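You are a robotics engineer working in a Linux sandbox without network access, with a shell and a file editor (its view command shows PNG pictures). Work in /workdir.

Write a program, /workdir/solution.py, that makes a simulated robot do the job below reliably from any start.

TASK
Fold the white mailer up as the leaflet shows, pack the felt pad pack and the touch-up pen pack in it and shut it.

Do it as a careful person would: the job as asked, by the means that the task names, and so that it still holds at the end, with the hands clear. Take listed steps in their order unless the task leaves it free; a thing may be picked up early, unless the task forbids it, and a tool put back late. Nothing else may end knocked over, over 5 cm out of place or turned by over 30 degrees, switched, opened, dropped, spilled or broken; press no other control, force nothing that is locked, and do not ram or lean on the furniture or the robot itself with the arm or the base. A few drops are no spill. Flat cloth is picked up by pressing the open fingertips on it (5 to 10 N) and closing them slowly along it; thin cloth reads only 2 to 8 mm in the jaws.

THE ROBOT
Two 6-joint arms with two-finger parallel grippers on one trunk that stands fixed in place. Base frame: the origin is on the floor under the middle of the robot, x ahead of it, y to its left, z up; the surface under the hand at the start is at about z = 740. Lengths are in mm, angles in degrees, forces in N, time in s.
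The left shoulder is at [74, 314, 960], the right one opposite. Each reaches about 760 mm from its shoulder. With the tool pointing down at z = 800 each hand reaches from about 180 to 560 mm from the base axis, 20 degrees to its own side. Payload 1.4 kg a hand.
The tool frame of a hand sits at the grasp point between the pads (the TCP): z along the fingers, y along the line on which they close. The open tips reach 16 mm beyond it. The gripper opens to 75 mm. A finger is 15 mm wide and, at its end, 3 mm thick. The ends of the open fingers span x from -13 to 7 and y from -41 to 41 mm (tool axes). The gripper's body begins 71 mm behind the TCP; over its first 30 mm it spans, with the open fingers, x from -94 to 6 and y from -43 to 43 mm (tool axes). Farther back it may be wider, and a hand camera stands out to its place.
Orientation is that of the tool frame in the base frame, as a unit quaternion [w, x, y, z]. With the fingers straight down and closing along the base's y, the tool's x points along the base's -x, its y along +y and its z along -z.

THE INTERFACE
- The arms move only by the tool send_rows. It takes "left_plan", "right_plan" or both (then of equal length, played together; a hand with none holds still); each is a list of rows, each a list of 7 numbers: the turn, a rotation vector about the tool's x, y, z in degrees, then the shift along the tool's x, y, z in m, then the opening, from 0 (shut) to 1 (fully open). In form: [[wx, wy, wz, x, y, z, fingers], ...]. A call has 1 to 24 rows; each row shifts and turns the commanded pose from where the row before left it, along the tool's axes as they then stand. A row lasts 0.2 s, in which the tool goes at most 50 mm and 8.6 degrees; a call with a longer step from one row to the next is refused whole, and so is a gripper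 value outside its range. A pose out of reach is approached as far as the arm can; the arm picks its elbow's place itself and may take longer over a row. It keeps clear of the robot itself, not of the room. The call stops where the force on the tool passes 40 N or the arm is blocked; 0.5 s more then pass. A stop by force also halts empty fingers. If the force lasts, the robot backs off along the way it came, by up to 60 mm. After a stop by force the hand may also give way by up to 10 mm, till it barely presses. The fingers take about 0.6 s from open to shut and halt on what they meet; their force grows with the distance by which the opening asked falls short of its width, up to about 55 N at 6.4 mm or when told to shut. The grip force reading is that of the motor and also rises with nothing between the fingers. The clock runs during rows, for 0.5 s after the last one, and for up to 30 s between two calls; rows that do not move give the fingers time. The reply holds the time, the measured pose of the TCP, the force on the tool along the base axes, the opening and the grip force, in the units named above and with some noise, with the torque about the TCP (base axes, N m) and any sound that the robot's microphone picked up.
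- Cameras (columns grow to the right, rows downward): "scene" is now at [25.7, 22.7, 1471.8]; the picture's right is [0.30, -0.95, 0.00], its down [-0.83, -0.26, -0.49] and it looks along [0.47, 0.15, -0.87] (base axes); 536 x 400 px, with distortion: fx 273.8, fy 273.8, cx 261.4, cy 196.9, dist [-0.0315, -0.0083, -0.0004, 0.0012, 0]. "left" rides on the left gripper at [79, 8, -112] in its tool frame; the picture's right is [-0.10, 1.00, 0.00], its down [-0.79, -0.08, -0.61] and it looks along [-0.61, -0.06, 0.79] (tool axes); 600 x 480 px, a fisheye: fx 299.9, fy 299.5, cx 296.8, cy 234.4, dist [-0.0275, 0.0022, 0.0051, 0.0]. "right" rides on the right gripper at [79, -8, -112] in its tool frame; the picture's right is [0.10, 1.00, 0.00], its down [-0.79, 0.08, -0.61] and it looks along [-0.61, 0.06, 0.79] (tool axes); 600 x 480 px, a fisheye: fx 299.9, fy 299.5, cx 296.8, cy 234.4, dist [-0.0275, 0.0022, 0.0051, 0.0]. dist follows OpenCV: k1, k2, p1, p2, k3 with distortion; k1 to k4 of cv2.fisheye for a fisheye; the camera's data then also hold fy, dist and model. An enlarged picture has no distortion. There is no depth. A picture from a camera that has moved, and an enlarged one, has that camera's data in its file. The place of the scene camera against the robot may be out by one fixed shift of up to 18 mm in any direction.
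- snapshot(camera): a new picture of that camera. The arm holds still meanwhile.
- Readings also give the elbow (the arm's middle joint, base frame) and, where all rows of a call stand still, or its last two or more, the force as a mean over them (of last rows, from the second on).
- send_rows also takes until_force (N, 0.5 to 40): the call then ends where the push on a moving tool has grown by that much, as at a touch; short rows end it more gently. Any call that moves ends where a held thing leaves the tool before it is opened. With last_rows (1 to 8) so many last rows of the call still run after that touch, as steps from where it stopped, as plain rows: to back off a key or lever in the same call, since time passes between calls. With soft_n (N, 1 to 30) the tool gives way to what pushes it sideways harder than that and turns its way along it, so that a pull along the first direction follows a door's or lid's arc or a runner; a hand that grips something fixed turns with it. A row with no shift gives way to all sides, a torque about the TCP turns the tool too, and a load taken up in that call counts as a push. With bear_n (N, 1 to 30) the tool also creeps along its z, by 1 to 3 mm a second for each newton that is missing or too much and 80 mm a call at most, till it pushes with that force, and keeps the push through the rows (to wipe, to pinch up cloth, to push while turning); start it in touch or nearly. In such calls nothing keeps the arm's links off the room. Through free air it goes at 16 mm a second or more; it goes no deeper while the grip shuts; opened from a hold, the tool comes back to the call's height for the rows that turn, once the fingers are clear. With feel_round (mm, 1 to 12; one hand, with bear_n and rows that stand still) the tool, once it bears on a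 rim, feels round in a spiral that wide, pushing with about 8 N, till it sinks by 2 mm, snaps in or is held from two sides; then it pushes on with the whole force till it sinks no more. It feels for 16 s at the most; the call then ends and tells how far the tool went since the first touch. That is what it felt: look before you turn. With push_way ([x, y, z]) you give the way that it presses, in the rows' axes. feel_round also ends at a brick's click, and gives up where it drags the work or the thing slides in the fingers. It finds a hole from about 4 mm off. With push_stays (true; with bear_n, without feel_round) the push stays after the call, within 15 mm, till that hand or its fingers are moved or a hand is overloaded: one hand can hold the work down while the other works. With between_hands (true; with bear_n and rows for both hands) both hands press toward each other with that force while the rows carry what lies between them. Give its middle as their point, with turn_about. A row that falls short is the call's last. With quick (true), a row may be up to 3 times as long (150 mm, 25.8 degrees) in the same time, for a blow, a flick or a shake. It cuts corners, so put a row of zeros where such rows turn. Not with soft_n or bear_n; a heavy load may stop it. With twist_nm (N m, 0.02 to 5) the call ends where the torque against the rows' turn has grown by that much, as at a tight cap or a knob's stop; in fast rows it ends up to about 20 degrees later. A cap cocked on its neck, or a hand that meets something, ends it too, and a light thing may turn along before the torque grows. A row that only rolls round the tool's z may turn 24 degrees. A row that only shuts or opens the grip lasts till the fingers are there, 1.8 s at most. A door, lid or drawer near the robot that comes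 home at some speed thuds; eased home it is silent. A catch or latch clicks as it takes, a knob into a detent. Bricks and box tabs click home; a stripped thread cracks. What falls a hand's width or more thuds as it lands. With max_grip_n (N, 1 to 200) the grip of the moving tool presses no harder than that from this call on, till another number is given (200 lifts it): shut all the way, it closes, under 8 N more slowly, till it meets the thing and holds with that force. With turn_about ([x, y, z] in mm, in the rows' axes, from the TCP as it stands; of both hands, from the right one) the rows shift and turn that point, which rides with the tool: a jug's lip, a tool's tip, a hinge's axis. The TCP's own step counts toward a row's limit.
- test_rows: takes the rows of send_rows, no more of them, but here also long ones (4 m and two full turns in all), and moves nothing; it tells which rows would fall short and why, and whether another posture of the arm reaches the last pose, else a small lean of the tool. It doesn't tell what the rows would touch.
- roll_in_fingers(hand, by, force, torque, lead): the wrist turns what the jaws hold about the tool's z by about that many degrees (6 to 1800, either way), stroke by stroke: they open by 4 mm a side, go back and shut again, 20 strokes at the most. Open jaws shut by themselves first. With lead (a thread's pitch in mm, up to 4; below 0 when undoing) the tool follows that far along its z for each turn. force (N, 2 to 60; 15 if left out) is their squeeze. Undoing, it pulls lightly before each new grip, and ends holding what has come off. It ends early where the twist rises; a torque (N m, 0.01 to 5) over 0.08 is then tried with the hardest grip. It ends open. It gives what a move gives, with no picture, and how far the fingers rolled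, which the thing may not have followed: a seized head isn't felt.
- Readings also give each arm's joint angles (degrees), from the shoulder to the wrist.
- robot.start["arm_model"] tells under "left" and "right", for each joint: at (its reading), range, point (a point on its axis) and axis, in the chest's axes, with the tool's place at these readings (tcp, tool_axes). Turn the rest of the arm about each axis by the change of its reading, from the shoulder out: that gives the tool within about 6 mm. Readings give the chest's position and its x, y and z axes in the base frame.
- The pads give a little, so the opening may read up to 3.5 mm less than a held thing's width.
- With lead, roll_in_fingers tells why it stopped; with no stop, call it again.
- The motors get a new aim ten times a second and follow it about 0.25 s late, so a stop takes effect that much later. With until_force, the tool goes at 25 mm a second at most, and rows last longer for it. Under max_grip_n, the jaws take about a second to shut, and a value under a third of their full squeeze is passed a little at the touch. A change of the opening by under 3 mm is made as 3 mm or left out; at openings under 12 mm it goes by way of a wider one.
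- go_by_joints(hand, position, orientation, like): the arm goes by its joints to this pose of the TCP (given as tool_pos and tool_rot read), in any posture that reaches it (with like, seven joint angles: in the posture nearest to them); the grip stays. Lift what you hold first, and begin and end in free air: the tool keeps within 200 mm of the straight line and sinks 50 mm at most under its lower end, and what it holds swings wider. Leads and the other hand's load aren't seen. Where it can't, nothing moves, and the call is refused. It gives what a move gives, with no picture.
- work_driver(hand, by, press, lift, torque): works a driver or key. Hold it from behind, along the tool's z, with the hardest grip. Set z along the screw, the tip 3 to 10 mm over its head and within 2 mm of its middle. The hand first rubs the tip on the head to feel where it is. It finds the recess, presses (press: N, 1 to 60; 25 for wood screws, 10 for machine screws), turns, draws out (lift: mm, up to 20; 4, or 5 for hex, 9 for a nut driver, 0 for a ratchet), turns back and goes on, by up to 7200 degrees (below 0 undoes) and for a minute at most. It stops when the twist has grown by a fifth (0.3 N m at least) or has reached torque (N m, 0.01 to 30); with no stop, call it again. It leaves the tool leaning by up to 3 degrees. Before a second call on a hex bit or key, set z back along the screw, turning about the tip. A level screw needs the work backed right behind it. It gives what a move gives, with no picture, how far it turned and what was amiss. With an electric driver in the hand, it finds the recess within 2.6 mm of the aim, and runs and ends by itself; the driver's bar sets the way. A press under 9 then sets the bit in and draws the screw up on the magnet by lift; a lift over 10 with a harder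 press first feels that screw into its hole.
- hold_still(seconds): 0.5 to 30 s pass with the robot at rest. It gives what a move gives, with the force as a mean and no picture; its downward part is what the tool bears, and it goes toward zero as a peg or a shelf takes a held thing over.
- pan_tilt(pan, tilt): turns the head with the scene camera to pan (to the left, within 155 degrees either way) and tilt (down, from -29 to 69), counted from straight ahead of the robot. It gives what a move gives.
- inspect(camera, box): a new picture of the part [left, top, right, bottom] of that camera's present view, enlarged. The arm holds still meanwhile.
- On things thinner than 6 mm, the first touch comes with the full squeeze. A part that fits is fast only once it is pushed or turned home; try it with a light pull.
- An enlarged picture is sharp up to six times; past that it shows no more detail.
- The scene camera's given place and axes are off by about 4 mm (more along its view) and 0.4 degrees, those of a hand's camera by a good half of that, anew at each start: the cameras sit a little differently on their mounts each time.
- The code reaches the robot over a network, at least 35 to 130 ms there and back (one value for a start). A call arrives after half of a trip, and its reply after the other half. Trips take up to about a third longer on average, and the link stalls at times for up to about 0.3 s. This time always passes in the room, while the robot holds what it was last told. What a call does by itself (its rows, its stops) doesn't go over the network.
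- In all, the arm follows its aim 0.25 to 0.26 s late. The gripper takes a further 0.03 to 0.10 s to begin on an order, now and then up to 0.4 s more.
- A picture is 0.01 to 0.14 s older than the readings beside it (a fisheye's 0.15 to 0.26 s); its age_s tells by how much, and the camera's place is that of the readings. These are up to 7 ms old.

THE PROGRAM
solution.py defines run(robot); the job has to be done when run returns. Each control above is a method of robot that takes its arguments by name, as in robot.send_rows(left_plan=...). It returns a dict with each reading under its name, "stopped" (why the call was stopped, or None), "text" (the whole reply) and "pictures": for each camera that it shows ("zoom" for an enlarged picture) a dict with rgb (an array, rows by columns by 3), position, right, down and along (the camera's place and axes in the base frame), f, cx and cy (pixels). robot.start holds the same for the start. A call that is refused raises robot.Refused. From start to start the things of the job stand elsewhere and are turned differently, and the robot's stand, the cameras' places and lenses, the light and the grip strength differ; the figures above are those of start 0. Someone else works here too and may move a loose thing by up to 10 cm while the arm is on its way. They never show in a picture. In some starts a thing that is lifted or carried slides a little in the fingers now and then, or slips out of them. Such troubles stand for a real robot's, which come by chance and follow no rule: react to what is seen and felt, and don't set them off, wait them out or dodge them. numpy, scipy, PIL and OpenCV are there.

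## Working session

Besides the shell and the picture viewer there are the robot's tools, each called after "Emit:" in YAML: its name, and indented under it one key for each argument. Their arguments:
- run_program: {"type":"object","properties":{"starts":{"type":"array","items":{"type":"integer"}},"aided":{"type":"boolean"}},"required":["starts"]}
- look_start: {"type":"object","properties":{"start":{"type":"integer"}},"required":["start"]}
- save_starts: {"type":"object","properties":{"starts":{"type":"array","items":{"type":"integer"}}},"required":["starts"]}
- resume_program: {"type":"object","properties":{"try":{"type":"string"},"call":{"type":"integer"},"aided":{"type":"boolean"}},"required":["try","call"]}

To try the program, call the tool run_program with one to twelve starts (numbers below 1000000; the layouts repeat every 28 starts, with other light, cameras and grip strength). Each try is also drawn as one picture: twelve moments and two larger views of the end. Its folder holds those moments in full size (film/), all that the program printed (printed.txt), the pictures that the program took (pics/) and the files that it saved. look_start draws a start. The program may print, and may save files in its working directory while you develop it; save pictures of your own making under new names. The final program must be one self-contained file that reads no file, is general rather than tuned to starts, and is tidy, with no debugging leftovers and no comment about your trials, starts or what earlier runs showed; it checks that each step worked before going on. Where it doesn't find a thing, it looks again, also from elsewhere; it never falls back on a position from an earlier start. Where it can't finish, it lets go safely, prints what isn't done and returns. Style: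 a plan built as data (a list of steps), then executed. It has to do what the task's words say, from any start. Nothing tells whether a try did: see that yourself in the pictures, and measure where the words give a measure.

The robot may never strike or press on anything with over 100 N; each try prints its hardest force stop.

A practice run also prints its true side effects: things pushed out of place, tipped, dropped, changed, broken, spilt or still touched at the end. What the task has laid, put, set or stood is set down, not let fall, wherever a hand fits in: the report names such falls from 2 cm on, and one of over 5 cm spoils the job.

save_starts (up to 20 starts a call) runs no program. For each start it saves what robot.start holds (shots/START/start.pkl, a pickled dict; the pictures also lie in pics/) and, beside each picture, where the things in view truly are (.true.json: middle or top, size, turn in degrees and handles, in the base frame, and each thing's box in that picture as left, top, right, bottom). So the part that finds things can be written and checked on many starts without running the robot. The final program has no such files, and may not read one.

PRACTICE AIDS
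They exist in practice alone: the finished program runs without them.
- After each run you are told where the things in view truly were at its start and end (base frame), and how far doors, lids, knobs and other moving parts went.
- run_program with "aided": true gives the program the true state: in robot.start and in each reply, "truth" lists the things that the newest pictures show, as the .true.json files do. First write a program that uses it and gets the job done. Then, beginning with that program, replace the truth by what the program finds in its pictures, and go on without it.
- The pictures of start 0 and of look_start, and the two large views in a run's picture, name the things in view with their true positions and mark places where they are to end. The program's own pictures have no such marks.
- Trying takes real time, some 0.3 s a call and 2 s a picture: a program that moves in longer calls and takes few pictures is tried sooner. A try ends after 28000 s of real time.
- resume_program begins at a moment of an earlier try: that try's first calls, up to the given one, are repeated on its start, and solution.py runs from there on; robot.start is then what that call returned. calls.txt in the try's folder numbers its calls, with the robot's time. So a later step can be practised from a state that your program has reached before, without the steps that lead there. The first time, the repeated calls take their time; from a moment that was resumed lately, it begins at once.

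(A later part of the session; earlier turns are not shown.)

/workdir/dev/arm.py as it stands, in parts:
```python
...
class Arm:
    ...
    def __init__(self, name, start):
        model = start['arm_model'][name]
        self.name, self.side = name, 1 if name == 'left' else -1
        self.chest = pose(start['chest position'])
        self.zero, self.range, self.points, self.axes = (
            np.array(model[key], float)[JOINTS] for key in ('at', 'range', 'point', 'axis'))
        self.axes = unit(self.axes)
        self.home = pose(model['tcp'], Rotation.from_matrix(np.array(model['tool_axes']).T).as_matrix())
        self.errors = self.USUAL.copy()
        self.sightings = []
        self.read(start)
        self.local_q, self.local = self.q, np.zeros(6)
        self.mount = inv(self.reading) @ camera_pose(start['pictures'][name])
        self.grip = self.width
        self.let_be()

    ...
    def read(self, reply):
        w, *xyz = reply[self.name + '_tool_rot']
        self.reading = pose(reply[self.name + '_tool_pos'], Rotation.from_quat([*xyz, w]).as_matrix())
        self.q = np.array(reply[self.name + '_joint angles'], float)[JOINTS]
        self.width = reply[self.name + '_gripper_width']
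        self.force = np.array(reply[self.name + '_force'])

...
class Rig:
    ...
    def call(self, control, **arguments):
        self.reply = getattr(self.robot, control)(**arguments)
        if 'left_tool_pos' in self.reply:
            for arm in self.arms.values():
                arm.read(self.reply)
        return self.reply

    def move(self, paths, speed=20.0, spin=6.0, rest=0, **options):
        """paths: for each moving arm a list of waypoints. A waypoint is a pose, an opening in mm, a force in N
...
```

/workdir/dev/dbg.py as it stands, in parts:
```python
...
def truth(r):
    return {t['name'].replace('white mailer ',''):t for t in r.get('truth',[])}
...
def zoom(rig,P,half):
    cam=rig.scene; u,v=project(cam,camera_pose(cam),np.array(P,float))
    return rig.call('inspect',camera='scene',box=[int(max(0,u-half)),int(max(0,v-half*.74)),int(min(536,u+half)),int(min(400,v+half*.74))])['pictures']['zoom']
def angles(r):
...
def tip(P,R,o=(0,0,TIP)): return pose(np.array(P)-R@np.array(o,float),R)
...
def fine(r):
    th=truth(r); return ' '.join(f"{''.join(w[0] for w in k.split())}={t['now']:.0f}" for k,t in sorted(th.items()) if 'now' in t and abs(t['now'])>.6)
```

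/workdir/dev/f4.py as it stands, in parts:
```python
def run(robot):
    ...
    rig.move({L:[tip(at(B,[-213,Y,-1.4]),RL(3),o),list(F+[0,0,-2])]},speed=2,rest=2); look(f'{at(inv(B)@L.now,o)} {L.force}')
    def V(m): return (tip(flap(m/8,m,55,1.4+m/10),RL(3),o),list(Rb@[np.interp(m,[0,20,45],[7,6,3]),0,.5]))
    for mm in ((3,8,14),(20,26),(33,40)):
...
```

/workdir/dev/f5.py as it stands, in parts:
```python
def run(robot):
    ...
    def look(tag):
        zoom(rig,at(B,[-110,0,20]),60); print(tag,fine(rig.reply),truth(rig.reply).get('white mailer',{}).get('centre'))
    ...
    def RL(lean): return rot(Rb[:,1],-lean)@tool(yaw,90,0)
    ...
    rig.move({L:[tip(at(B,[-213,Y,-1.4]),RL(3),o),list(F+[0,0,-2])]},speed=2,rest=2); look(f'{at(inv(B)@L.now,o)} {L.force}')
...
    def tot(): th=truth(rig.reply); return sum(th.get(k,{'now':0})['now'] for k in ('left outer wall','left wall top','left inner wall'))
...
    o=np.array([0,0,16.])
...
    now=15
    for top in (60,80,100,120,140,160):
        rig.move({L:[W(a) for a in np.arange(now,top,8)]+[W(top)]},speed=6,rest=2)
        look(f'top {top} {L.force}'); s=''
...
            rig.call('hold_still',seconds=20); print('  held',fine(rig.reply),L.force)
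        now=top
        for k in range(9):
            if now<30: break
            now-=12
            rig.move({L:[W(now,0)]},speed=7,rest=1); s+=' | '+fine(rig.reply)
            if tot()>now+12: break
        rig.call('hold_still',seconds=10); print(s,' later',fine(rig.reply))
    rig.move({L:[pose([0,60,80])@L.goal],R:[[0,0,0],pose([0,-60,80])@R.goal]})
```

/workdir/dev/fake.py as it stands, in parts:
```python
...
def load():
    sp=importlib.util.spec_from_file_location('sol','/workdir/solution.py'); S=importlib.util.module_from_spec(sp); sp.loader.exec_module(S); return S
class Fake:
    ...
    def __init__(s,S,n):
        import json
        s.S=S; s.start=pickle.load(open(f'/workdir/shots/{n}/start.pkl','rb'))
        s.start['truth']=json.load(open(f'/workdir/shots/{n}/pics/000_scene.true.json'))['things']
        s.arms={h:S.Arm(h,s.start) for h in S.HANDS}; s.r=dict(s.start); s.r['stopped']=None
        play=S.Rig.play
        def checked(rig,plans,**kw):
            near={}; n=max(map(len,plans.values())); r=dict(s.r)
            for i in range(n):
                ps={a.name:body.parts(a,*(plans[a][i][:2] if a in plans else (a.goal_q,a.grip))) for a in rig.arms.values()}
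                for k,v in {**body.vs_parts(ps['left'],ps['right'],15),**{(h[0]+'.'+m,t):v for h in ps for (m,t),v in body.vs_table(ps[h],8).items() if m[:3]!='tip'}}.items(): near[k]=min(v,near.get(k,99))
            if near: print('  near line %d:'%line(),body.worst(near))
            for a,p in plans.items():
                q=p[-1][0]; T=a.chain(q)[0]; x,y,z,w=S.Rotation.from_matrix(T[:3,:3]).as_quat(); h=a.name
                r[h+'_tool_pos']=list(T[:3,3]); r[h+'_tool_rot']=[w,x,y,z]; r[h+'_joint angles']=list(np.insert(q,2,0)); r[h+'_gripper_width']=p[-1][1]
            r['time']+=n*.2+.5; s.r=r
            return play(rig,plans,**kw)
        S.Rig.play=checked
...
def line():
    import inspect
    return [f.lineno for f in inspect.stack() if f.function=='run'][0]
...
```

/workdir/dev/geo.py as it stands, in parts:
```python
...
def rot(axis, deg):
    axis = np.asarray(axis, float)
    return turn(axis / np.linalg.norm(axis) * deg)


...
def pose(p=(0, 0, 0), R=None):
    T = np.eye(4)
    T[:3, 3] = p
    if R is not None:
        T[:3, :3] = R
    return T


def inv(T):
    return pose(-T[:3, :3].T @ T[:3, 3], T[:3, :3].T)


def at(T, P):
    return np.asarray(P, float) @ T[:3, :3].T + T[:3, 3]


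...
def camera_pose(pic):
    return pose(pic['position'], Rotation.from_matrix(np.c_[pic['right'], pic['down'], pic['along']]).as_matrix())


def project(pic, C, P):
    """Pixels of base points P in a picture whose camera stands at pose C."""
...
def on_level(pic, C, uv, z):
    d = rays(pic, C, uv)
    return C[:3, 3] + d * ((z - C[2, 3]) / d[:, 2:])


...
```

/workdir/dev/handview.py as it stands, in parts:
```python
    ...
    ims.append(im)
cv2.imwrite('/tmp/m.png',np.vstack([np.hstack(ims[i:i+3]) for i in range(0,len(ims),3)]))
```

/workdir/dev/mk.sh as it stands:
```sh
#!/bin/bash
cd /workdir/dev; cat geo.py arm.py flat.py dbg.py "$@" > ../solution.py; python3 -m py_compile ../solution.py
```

Emit:
run_program:
  starts: [6]
  aided: true

```text
start 6: the program ran to its end; ended at 203 s after 90 calls; force stops 0; side effects: none; picture: runs/029_start6/film.png
truly, at the start (base frame, mm): white mailer middle [450.0, -18.0, 741.0], turned -83.0 degrees; felt pad pack middle [523.0, -311.0, 748.0], turned -80.0 degrees; white mailer inside top [454.0, -18.0, 743.0], turned -83.0 degrees; touch-up pen pack middle [541.0, 303.0, 748.0], turned -81.0 degrees; white mailer right front ear middle [385.0, -139.0, 741.0], turned to -0.0 degrees (shut 90.0, open 0.0); white mailer front wall middle [370.0, -28.0, 741.0], turned to 0.0 degrees (shut 90.0, open 0.0); white mailer right outer wall middle [464.0, -140.0, 741.0], turned to -0.0 degrees (shut 90.0, open 0.0); white mailer right wall top middle [468.0, -172.0, 741.0], turned to -0.0 degrees (shut 90.0, open 0.0); white mailer right inner wall middle [472.0, -203.0, 741.0], turned to -0.0 degrees (shut 90.0, open 0.0); white mailer left front ear middle [359.0, 84.0, 741.0], turned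 to -0.0 degrees (shut 90.0, open 0.0); white mailer right back ear middle [542.0, -121.0, 741.0], turned to 0.0 degrees (shut 90.0, open 0.0); white mailer back wall middle [530.0, -9.0, 741.0], turned to -0.0 degrees (shut 90.0, open 0.0); white mailer left outer wall middle [436.0, 103.0, 741.0], turned to -0.0 degrees (shut 90.0, open 0.0); white mailer left wall top middle [432.0, 135.0, 741.0], turned to -0.0 degrees (shut 90.0, open 0.0); white mailer left back ear middle [516.0, 102.0, 741.0], turned to 0.0 degrees (shut 90.0, open 0.0); white mailer right lid wing middle [621.0, -102.0, 741.0], turned to 0.0 degrees (shut 90.0, open 0.0)
truly, at the end (base frame, mm): white mailer middle [450.0, -19.0, 742.0], turned -83.0 degrees; felt pad pack middle [523.0, -311.0, 748.0], turned -80.0 degrees; white mailer inside top [454.0, -18.0, 743.0], turned -83.0 degrees; touch-up pen pack middle [541.0, 303.0, 748.0], turned -81.0 degrees; white mailer right wall top middle [468.0, -173.0, 742.0], turned to -0.0 degrees (shut 90.0, open 0.0); white mailer right outer wall middle [464.0, -141.0, 742.0], turned to 0.0 degrees (shut 90.0, open 0.0); white mailer right inner wall middle [472.0, -204.0, 742.0], turned to -0.0 degrees (shut 90.0, open 0.0); white mailer right front ear middle [385.0, -140.0, 742.0], turned to 0.0 degrees (shut 90.0, open 0.0); white mailer left inner wall middle [428.0, 165.0, 751.0], turned to 14.5 degrees (shut 90.0, open 0.0); white mailer left wall top middle [432.0, 135.0, 742.0], turned to 4.7 degrees (shut 90.0, open 0.0); white mailer right back ear middle [542.0, -121.0, 742.0], turned to 0.0 degrees (shut 90.0, open 0.0); white mailer left outer wall middle [435.0, 103.0, 742.0], turned to -0.0 degrees (shut 90.0, open 0.0);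 white mailer left front ear middle [358.0, 83.0, 742.0], turned to -0.0 degrees (shut 90.0, open 0.0); white mailer front wall middle [370.0, -28.0, 742.0], turned to 0.0 degrees (shut 90.0, open 0.0); white mailer left back ear middle [515.0, 102.0, 742.0], turned to -0.0 degrees (shut 90.0, open 0.0); white mailer back wall middle [530.0, -9.0, 742.0], turned to -0.0 degrees (shut 90.0, open 0.0)
truly, parts that move: white mailer right front ear turns from 90 (shut) to 0 (open) degrees: -0 at the start, -0 to -0 on the way, 0 at the end; white mailer front wall turns from 90 (shut) to 0 (open) degrees: 0 at the start, 0 to 0 on the way, 0 at the end; white mailer right outer wall turns from 90 (shut) to 0 (open) degrees: -0 at the start, -0 to -0 on the way, 0 at the end; white mailer right wall top turns from 90 (shut) to 0 (open) degrees: -0 at the start, -0 to -0 on the way, -0 at the end; white mailer right inner wall turns from 90 (shut) to 0 (open) degrees: -0 at the start, -0 to -0 on the way, -0 at the end; white mailer left front ear turns from 90 (shut) to 0 (open) degrees: -0 at the start, -0 to -0 on the way, -0 at the end; white mailer right back ear turns from 90 (shut) to 0 (open) degrees: 0 at the start, 0 to 0 on the way, 0 at the end; white mailer back wall turns from 90 (shut) to 0 (open) degrees: -0 at the start, -0 to -0 on the way, -0 at the end
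cal l 309 0.97 [-2.5  1.6 -0.3] [-0.2  0.6  0.2]
[-208.9  -24.5   -1.6] [-2.9  6.8  0.8]  [450.0, -18.0, 742.0]
    [-208.2  -24.6   14.4] [-0.1  3.3 -0.8] liw=4 low=4 lwt=4
    [-205.5  -24.7   27.8] [1.  5.1 0.5] liw=7 low=7 lwt=8
    [-200.1  -25.    42.2] [0.  3.  0.1] liw=11 low=10 lwt=12
   [-199.1  -25.7   30.3] [-2.  10.3  4.7] liw=17 lwt=16 [450.0, -19.0, 741.0]
top 60 [ 1.7 11.6  5.4] liw=15 lwt=13 [450.0, -19.0, 741.0]
 | liw=16 lwt=16 | liw=13 lwt=13 | liw=10 lwt=10  later liw=10 lwt=10
top 80 [-1.4 14.6  7.8] liw=22 lwt=15 [450.0, -19.0, 741.0]
 | liw=18 lwt=13 | liw=17 lwt=12 | liw=17 lwt=13 | liw=14 lwt=11 | liw=11 lwt=7  later liw=10 lwt=7
top 100 [-1.8 16.4 10.7] liw=27 lwt=12 [449.0, -19.0, 742.0]
  held liw=31 lwt=9 [-1.  14.6 10.9]
 | liw=29 lwt=6 | liw=25 lwt=6 | liw=23 lwt=6 | liw=14 lwt=5 | liw=14 lwt=5 | liw=14 lwt=5  later liw=14 lwt=5
top 120 [-2.   0.7  0.2] liw=14 lwt=5 [450.0, -20.0, 742.0]
 | liw=14 lwt=5 | liw=14 lwt=5 | liw=14 lwt=5 | liw=14 lwt=5 | liw=14 lwt=5 | liw=14 lwt=5 | liw=14 lwt=5 | liw=14 lwt=5  later liw=14 lwt=5
top 140 [-1.6  0.9  0.5] liw=14 lwt=5 [450.0, -20.0, 742.0]
 | liw=14 lwt=5 | liw=14 lwt=5 | liw=14 lwt=5 | liw=14 lwt=5 | liw=14 lwt=5 | liw=14 lwt=5 | liw=14 lwt=5 | liw=14 lwt=5 | liw=14 lwt=5  later liw=14 lwt=5
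top 160 [-0.5  1.3  0.2] liw=14 lwt=5 [450.0, -19.0, 742.0]
 | liw=14 lwt=5 | liw=14 lwt=5 | liw=14 lwt=5 | liw=14 lwt=5 | liw=14 lwt=5 | liw=14 lwt=5 | liw=14 lwt=5 | liw=14 lwt=5 | liw=14 lwt=5  later liw=14 lwt=5
```

```bash
cd /workdir
cd dev; python3 - <<'E'
s=open('f4.py').read()
s=s[:s.index("    def V(m)")]+'''    def pt(m,r,off):
        a=np.radians(m); return at(B,[-152-r*np.cos(a)-off*np.sin(a),Y,r*np.sin(a)-off*np.cos(a)])
    def V(m,k=1): return (tip(pt(m,61,1.4),RL(3),o),list(k*Rb@rot([0,1,0],m*.8)@[np.interp(m,[0,20,45],[7,6,4]),0,0]))
    for mm in ((3,8,14,20),(28,36,44),(52,60,68)):
        rig.move({L:[V(m) for m in mm]},speed=5,rest=2); print('   ',at(inv(B)@L.now,o),L.force,fine(rig.reply))
    rig.move({L:[V(60,.5),V(50,0),tip(pt(40,75,0),RL(3),o)]},speed=5,rest=2); look('off')
    def tot(): th=truth(rig.reply); return sum(th.get(k,{'now':0})['now'] for k in ('left outer wall','left wall top','left inner wall'))
    if tot()<15: return
    o=np.array([0,0,16.])
    def W(m,f=2.5,r=46): 
        a=np.radians(m); return (tip(pt(m,r,3.5),RL(np.interp(m,[30,150],[52,20])),o),list(Rb@[f*np.sin(a),0,f*np.cos(a)]))
    rig.move({L:[tip(pt(0,130,-60),RL(30),o),(tip(pt(0,80,-10),RL(52),o),0),W(15,0)]},speed=12)
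    now=15
    for top in (60,80,100,120,140,160):
        rig.move({L:[W(a) for a in np.arange(now,top,8)]+[W(top)]},speed=6,rest=2)
        look(f'top {top} {L.force}'); s=''
        if top==120:
            rig.call('hold_still',seconds=20); print('  held',fine(rig.reply),L.force)
        now=top
        for k in range(9):
            if now<30: break
            now-=12
            rig.move({L:[W(now,0)]},speed=7,rest=1); s+=' | '+fine(rig.reply)
            if tot()>now+12: break
        rig.call('hold_still',seconds=10); print(s,' later',fine(rig.reply))
    rig.move({L:[pose([0,60,80])@L.goal],R:[[0,0,0],pose([0,-60,80])@R.goal]})
'''
open('f5.py','w').write(s)
E
./mk.sh f5.py; python3 fake.py 6 | tail
```

```text
dry ok 97.69999999999993
```

Emit:
run_program:
  starts: [6]
  aided: true

```text
start 6: the program ran to its end; ended at 43 s after 30 calls; force stops 0; side effects: ck box is still touched; picture: runs/030_start6/film.png
truly, at the start (base frame, mm): white mailer middle [450.0, -18.0, 741.0], turned -83.0 degrees; felt pad pack middle [523.0, -311.0, 748.0], turned -80.0 degrees; white mailer inside top [454.0, -18.0, 743.0], turned -83.0 degrees; touch-up pen pack middle [541.0, 303.0, 748.0], turned -81.0 degrees; white mailer right front ear middle [385.0, -139.0, 741.0], turned to -0.0 degrees (shut 90.0, open 0.0); white mailer front wall middle [370.0, -28.0, 741.0], turned to 0.0 degrees (shut 90.0, open 0.0); white mailer right outer wall middle [464.0, -140.0, 741.0], turned to -0.0 degrees (shut 90.0, open 0.0); white mailer right wall top middle [468.0, -172.0, 741.0], turned to -0.0 degrees (shut 90.0, open 0.0); white mailer right inner wall middle [472.0, -203.0, 741.0], turned to -0.0 degrees (shut 90.0, open 0.0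); white mailer left front ear middle [359.0, 84.0, 741.0], turned to -0.0 degrees (shut 90.0, open 0.0); white mailer right back ear middle [542.0, -121.0, 741.0], turned to 0.0 degrees (shut 90.0, open 0.0); white mailer back wall middle [530.0, -9.0, 741.0], turned to -0.0 degrees (shut 90.0, open 0.0); white mailer left outer wall middle [436.0, 103.0, 741.0], turned to -0.0 degrees (shut 90.0, open 0.0); white mailer left wall top middle [432.0, 135.0, 741.0], turned to -0.0 degrees (shut 90.0, open 0.0); white mailer left back ear middle [516.0, 102.0, 741.0], turned to 0.0 degrees (shut 90.0, open 0.0); white mailer right lid wing middle [621.0, -102.0, 741.0], turned to 0.0 degrees (shut 90.0, open 0.0)
truly, at the end (base frame, mm): white mailer middle [450.0, -18.0, 742.0], turned -83.0 degrees; felt pad pack middle [523.0, -311.0, 748.0], turned -80.0 degrees; white mailer inside top [454.0, -18.0, 743.0], turned -83.0 degrees; touch-up pen pack middle [541.0, 303.0, 748.0], turned -81.0 degrees; white mailer right outer wall middle [464.0, -140.0, 741.0], turned to 0.0 degrees (shut 90.0, open 0.0); white mailer right front ear middle [385.0, -139.0, 741.0], turned to 0.0 degrees (shut 90.0, open 0.0); white mailer left inner wall middle [429.0, 166.0, 750.0], turned to -0.7 degrees (shut 90.0, open 0.0); white mailer right wall top middle [468.0, -172.0, 742.0], turned to -0.0 degrees (shut 90.0, open 0.0); white mailer left wall top middle [432.0, 135.0, 742.0], turned to 13.8 degrees (shut 90.0, open 0.0); white mailer left outer wall middle [436.0, 103.0, 742.0], turned to -0.0 degrees (shut 90.0, open 0.0); white mailer right inner wall middle [472.0, -204.0, 742.0], turned to -0.0 degrees (shut 90.0, open 0.0); white mailer left front ear middle [359.0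, 84.0, 742.0], turned to -0.0 degrees (shut 90.0, open 0.0); white mailer right back ear middle [542.0, -121.0, 741.0], turned to 0.0 degrees (shut 90.0, open 0.0); white mailer front wall middle [370.0, -28.0, 742.0], turned to 0.0 degrees (shut 90.0, open 0.0); white mailer left back ear middle [516.0, 102.0, 742.0], turned to -0.0 degrees (shut 90.0, open 0.0); white mailer back wall middle [530.0, -9.0, 742.0], turned to -0.0 degrees (shut 90.0, open 0.0)
truly, parts that move: white mailer right front ear turns from 90 (shut) to 0 (open) degrees: -0 at the start, -0 to -0 on the way, 0 at the end; white mailer front wall turns from 90 (shut) to 0 (open) degrees: 0 at the start, 0 to 0 on the way, 0 at the end; white mailer right outer wall turns from 90 (shut) to 0 (open) degrees: -0 at the start, -0 to -0 on the way, 0 at the end; white mailer right wall top turns from 90 (shut) to 0 (open) degrees: -0 at the start, -0 to -0 on the way, -0 at the end; white mailer right inner wall turns from 90 (shut) to 0 (open) degrees: -0 at the start, -0 to -0 on the way, -0 at the end; white mailer left front ear turns from 90 (shut) to 0 (open) degrees: -0 at the start, -0 to -0 on the way, -0 at the end; white mailer right back ear turns from 90 (shut) to 0 (open) degrees: 0 at the start, 0 to 0 on the way, 0 at the end; white mailer back wall turns from 90 (shut) to 0 (open) degrees: -0 at the start, -0 to -0 on the way, -0 at the end
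cal l 311 0.97 [-2.   1.8 -0.2] [-0.1  0.4  0.3]
[-209.4  -24.8   -1.8] [0.2 5.3 0.5]  [450.0, -18.0, 742.0]
    [-208.   -24.5   18.1] [-0.8  4.7 -0.2] liw=5 low=5 lwt=5
    [-200.5  -25.1   40.4] [-0.7  5.5  1.6] liw=12 low=9 lwt=12
    [-183.5  -25.4   55.6] [-1.7  3.1  1.7] liw=15 low=5 lwt=37
off liw=-1 lwt=14 [450.0, -18.0, 742.0]
```

```bash
cd /workdir/dev; sed -i 's/(52,60,68))/(52,60,68,76,84))/; s/V(60,.5),V(50,0),tip(pt(40,75,0)/V(74,.5),V(62,0),V(50,0),tip(pt(40,78,0)/; s/if tot()<15/if tot()<10/; s/W(15,0)\]/W(10,0)]/; s/now=15/now=10/' f5.py; ./mk.sh f5.py; python3 fake.py 6 | tail
```

```text
dry ok 99.69999999999992
```

Emit:
run_program:
  starts: [6]
  aided: true

```text
start 6: the program ran to its end; ended at 212 s after 89 calls; force stops 0; side effects: none; picture: runs/031_start6/film.png
truly, at the start (base frame, mm): white mailer middle [450.0, -18.0, 741.0], turned -83.0 degrees; felt pad pack middle [523.0, -311.0, 748.0], turned -80.0 degrees; white mailer inside top [454.0, -18.0, 743.0], turned -83.0 degrees; touch-up pen pack middle [541.0, 303.0, 748.0], turned -81.0 degrees; white mailer right front ear middle [385.0, -139.0, 741.0], turned to -0.0 degrees (shut 90.0, open 0.0); white mailer front wall middle [370.0, -28.0, 741.0], turned to 0.0 degrees (shut 90.0, open 0.0); white mailer right outer wall middle [464.0, -140.0, 741.0], turned to -0.0 degrees (shut 90.0, open 0.0); white mailer right wall top middle [468.0, -172.0, 741.0], turned to -0.0 degrees (shut 90.0, open 0.0); white mailer right inner wall middle [472.0, -203.0, 741.0], turned to -0.0 degrees (shut 90.0, open 0.0); white mailer left front ear middle [359.0, 84.0, 741.0], turned to -0.0 degrees (shut 90.0, open 0.0); white mailer right back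 ear middle [542.0, -121.0, 741.0], turned to 0.0 degrees (shut 90.0, open 0.0); white mailer back wall middle [530.0, -9.0, 741.0], turned to -0.0 degrees (shut 90.0, open 0.0); white mailer left outer wall middle [436.0, 103.0, 741.0], turned to -0.0 degrees (shut 90.0, open 0.0); white mailer left wall top middle [432.0, 135.0, 741.0], turned to -0.0 degrees (shut 90.0, open 0.0); white mailer left back ear middle [516.0, 102.0, 741.0], turned to 0.0 degrees (shut 90.0, open 0.0); white mailer right lid wing middle [621.0, -102.0, 741.0], turned to 0.0 degrees (shut 90.0, open 0.0)
truly, at the end (base frame, mm): white mailer middle [450.0, -18.0, 741.0], turned -84.0 degrees; felt pad pack middle [523.0, -311.0, 748.0], turned -80.0 degrees; white mailer inside top [454.0, -17.0, 743.0], turned -84.0 degrees; touch-up pen pack middle [541.0, 303.0, 748.0], turned -81.0 degrees; white mailer right wall top middle [467.0, -172.0, 742.0], turned to -0.0 degrees (shut 90.0, open 0.0); white mailer right inner wall middle [471.0, -203.0, 743.0], turned to -0.0 degrees (shut 90.0, open 0.0); white mailer right outer wall middle [464.0, -139.0, 742.0], turned to 0.9 degrees (shut 90.0, open 0.0); white mailer right front ear middle [384.0, -138.0, 742.0], turned to 1.1 degrees (shut 90.0, open 0.0); white mailer left inner wall middle [433.0, 137.0, 777.0], turned to 2.8 degrees (shut 90.0, open 0.0); white mailer right back ear middle [541.0, -121.0, 742.0], turned to 1.0 degrees (shut 90.0, open 0.0); white mailer left wall top middle [434.0, 133.0, 745.0], turned to 81.1 degrees (shut 90.0, open 0.0); white mailer left outer wall middle [437.0, 104.0, 742.0], turned to 0.5 degrees (shut 90.0, open 0.0); white mailer front wall middle [371.0, -26.0, 742.0], turned to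 0.0 degrees (shut 90.0, open 0.0); white mailer left front ear middle [359.0, 86.0, 742.0], turned to 0.0 degrees (shut 90.0, open 0.0); white mailer left back ear middle [517.0, 103.0, 742.0], turned to 0.0 degrees (shut 90.0, open 0.0); white mailer back wall middle [530.0, -9.0, 741.0], turned to -0.0 degrees (shut 90.0, open 0.0)
truly, parts that move: white mailer right front ear turns from 90 (shut) to 0 (open) degrees: -0 at the start, -0 to 1.1 on the way, 1.1 at the end; white mailer front wall turns from 90 (shut) to 0 (open) degrees: 0 at the start, 0 to 0 on the way, 0 at the end; white mailer right outer wall turns from 90 (shut) to 0 (open) degrees: -0 at the start, -0 to 1.2 on the way, 0.9 at the end; white mailer right wall top turns from 90 (shut) to 0 (open) degrees: -0 at the start, -0 to -0 on the way, -0 at the end; white mailer right inner wall turns from 90 (shut) to 0 (open) degrees: -0 at the start, -0 to -0 on the way, -0 at the end; white mailer left front ear turns from 90 (shut) to 0 (open) degrees: -0 at the start, -0 to -0 on the way, 0 at the end; white mailer right back ear turns from 90 (shut) to 0 (open) degrees: 0 at the start, 0 to 1.1 on the way, 1 at the end; white mailer back wall turns from 90 (shut) to 0 (open) degrees: -0 at the start, -0 to -0 on the way, -0 at the end
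cal l 308 0.97 [-2.4  2.4  0.1] [-0.2  0.6  0.3]
[-209.3  -26.2   -1.2] [-2.9  6.5  1.1]  [450.0, -18.0, 742.0]
    [-208.2  -26.1   18.9] [-1.2  4.5  0.2] liw=5 low=5 lwt=5
    [-201.3  -26.1   39.3] [-0.5  4.5  0. ] liw=11 low=9 lwt=12
    [-158.6  -23.9   57.7] [-0.7  0.7  0.1] lwt=23
off lwt=23 [450.0, -18.0, 742.0]
top 60 [ 0.5  2.5 -1.2] liw=7 low=8 lwt=39 [450.0, -18.0, 742.0]
 | liw=5 low=6 lwt=32 | liw=4 low=4 lwt=28 | liw=3 low=1 lwt=25  later liw=3 low=1 lwt=25
top 80 [ 1.5  2.4 -0.9] liw=10 low=12 lwt=50 [450.0, -18.0, 742.0]
 | liw=7 low=10 lwt=39 | liw=6 low=8 lwt=34 | liw=5 low=5 lwt=31 | liw=4 low=3 lwt=28 | liw=3 low=1 lwt=24  later liw=3 low=1 lwt=24
top 100 [0.9 2.8 0.6] liw=12 low=13 lwt=72 [450.0, -18.0, 742.0]
 | liw=7 low=11 lwt=56 | liw=6 low=9 lwt=48 rbe=1 rfe=1 row=1 | liw=5 low=7 lwt=45 rbe=1 rfe=1 row=1 | liw=4 low=4 lwt=41 rbe=1 rfe=1 row=1 | liw=3 low=2 lwt=36 rbe=1 rfe=1 row=1 | liw=3 low=1 lwt=35 rbe=1 rfe=1 row=1  later liw=3 low=1 lwt=35 rbe=1 rfe=1 row=1
top 120 [-1.4  2.2  1.2] liw=10 low=7 lwt=103 rbe=1 rfe=1 row=1 [450.0, -18.0, 742.0]
  held liw=10 low=7 lwt=104 rbe=1 rfe=1 row=1 [-0.4  1.7  0.2]
 | liw=7 low=4 lwt=92 rbe=1 rfe=1 row=1 | liw=6 low=4 lwt=81 rbe=1 rfe=1 row=1 | liw=4 low=4 lwt=71 rbe=1 rfe=1 row=1 | liw=3 low=2 lwt=64 rbe=1 rfe=1 row=1 | liw=3 low=1 lwt=60 rbe=1 rfe=1 row=1 | liw=3 low=1 lwt=60 rbe=1 rfe=1 row=1  later liw=3 low=1 lwt=60 rbe=1 rfe=1 row=1
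top 140 [-1.2  2.2  1.2] liw=8 low=2 lwt=129 rbe=1 rfe=1 row=1 [450.0, -18.0, 741.0]
 | liw=8 lwt=118 rbe=1 rfe=1 row=1 | liw=7 lwt=106 rbe=1 rfe=1 row=1 | liw=5 low=1 lwt=95 rbe=1 rfe=1 row=1 | liw=4 low=1 lwt=84 rbe=1 rfe=1 row=1 | liw=3 low=1 lwt=73 rbe=1 rfe=1 row=1 | liw=3 low=1 lwt=70 rbe=1 rfe=1 row=1 | liw=3 low=1 lwt=70 rbe=1 rfe=1 row=1  later liw=3 low=1 lwt=70 rbe=1 rfe=1 row=1
top 160 [-0.1  0.4  2. ] liw=8 lwt=149 rbe=1 rfe=1 row=1 [450.0, -18.0, 741.0]
 | liw=8 lwt=140 rbe=1 rfe=1 row=1 | liw=7 lwt=128 rbe=1 rfe=1 row=1 | liw=6 lwt=115 rbe=1 rfe=1 row=1 | liw=5 lwt=104 rbe=1 rfe=1 row=1 | liw=4 lwt=93 rbe=1 rfe=1 row=1 | liw=3 lwt=82 rbe=1 rfe=1 row=1 | liw=3 lwt=81 rbe=1 rfe=1 row=1 | liw=3 lwt=81 rbe=1 rfe=1 row=1  later liw=3 lwt=81 rbe=1 rfe=1 row=1
```

```bash
cd /workdir
cd dev; cat > /tmp/a.py <<'E'
import sys,pickle,json,numpy as np,cv2; sys.path.insert(0,'/workdir/dev')
from geo import *
np.set_printoptions(precision=0,suppress=True)
st=pickle.load(open('/workdir/shots/0/start.pkl','rb')); p=st['pictures']['scene']; C=camera_pose(p)
print(st['arm_model']['left']['point'][:2])
for z in(880,895,910): print(z,on_level(p,C,[(107,244),(65,332),(440,345)],z))
ims=[]
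for n in range(14):
    st=pickle.load(open(f'/workdir/shots/{n}/start.pkl','rb')); p=st['pictures']['scene']; C=camera_pose(p)
    X,Y=np.meshgrid(np.arange(800,-800,-4.),np.arange(1100,150,-4.)); uv=project(p,C,np.stack([Y,X,X*0+740],-1)).astype('f4')
    im=cv2.remap(p['rgb'][:,:,::-1].copy(),uv[...,0],uv[...,1],cv2.INTER_LINEAR)
    for x in(300,400,500,700): cv2.line(im,(0,(1100-x)//4),(8,(1100-x)//4),(0,0,255))
    for y in range(-600,601,200): cv2.drawMarker(im,((800-y)//4,(1100-450)//4),(255,0,0),0,4)
    cv2.putText(im,str(n),(4,14),0,.5,(0,0,255)); ims.append(im)
ims+=[ims[0]*0]*2
cv2.imwrite('/tmp/m.png',np.vstack([np.hstack(ims[i:i+4]) for i in range(0,16,4)]))
E
python3 /tmp/a.py
```

```text
[[60.0, 300.0, -40.9], [74.3, 314.0, 0.0]]
880 [[ 117.  422.  880.]
 [ -71.  403.  880.]
 [ 131. -307.  880.]]
895 [[ 115.  412.  895.]
 [ -69.  393.  895.]
 [ 129. -299.  895.]]
910 [[ 112.  402.  910.]
 [ -66.  384.  910.]
 [ 126. -290.  910.]]
```

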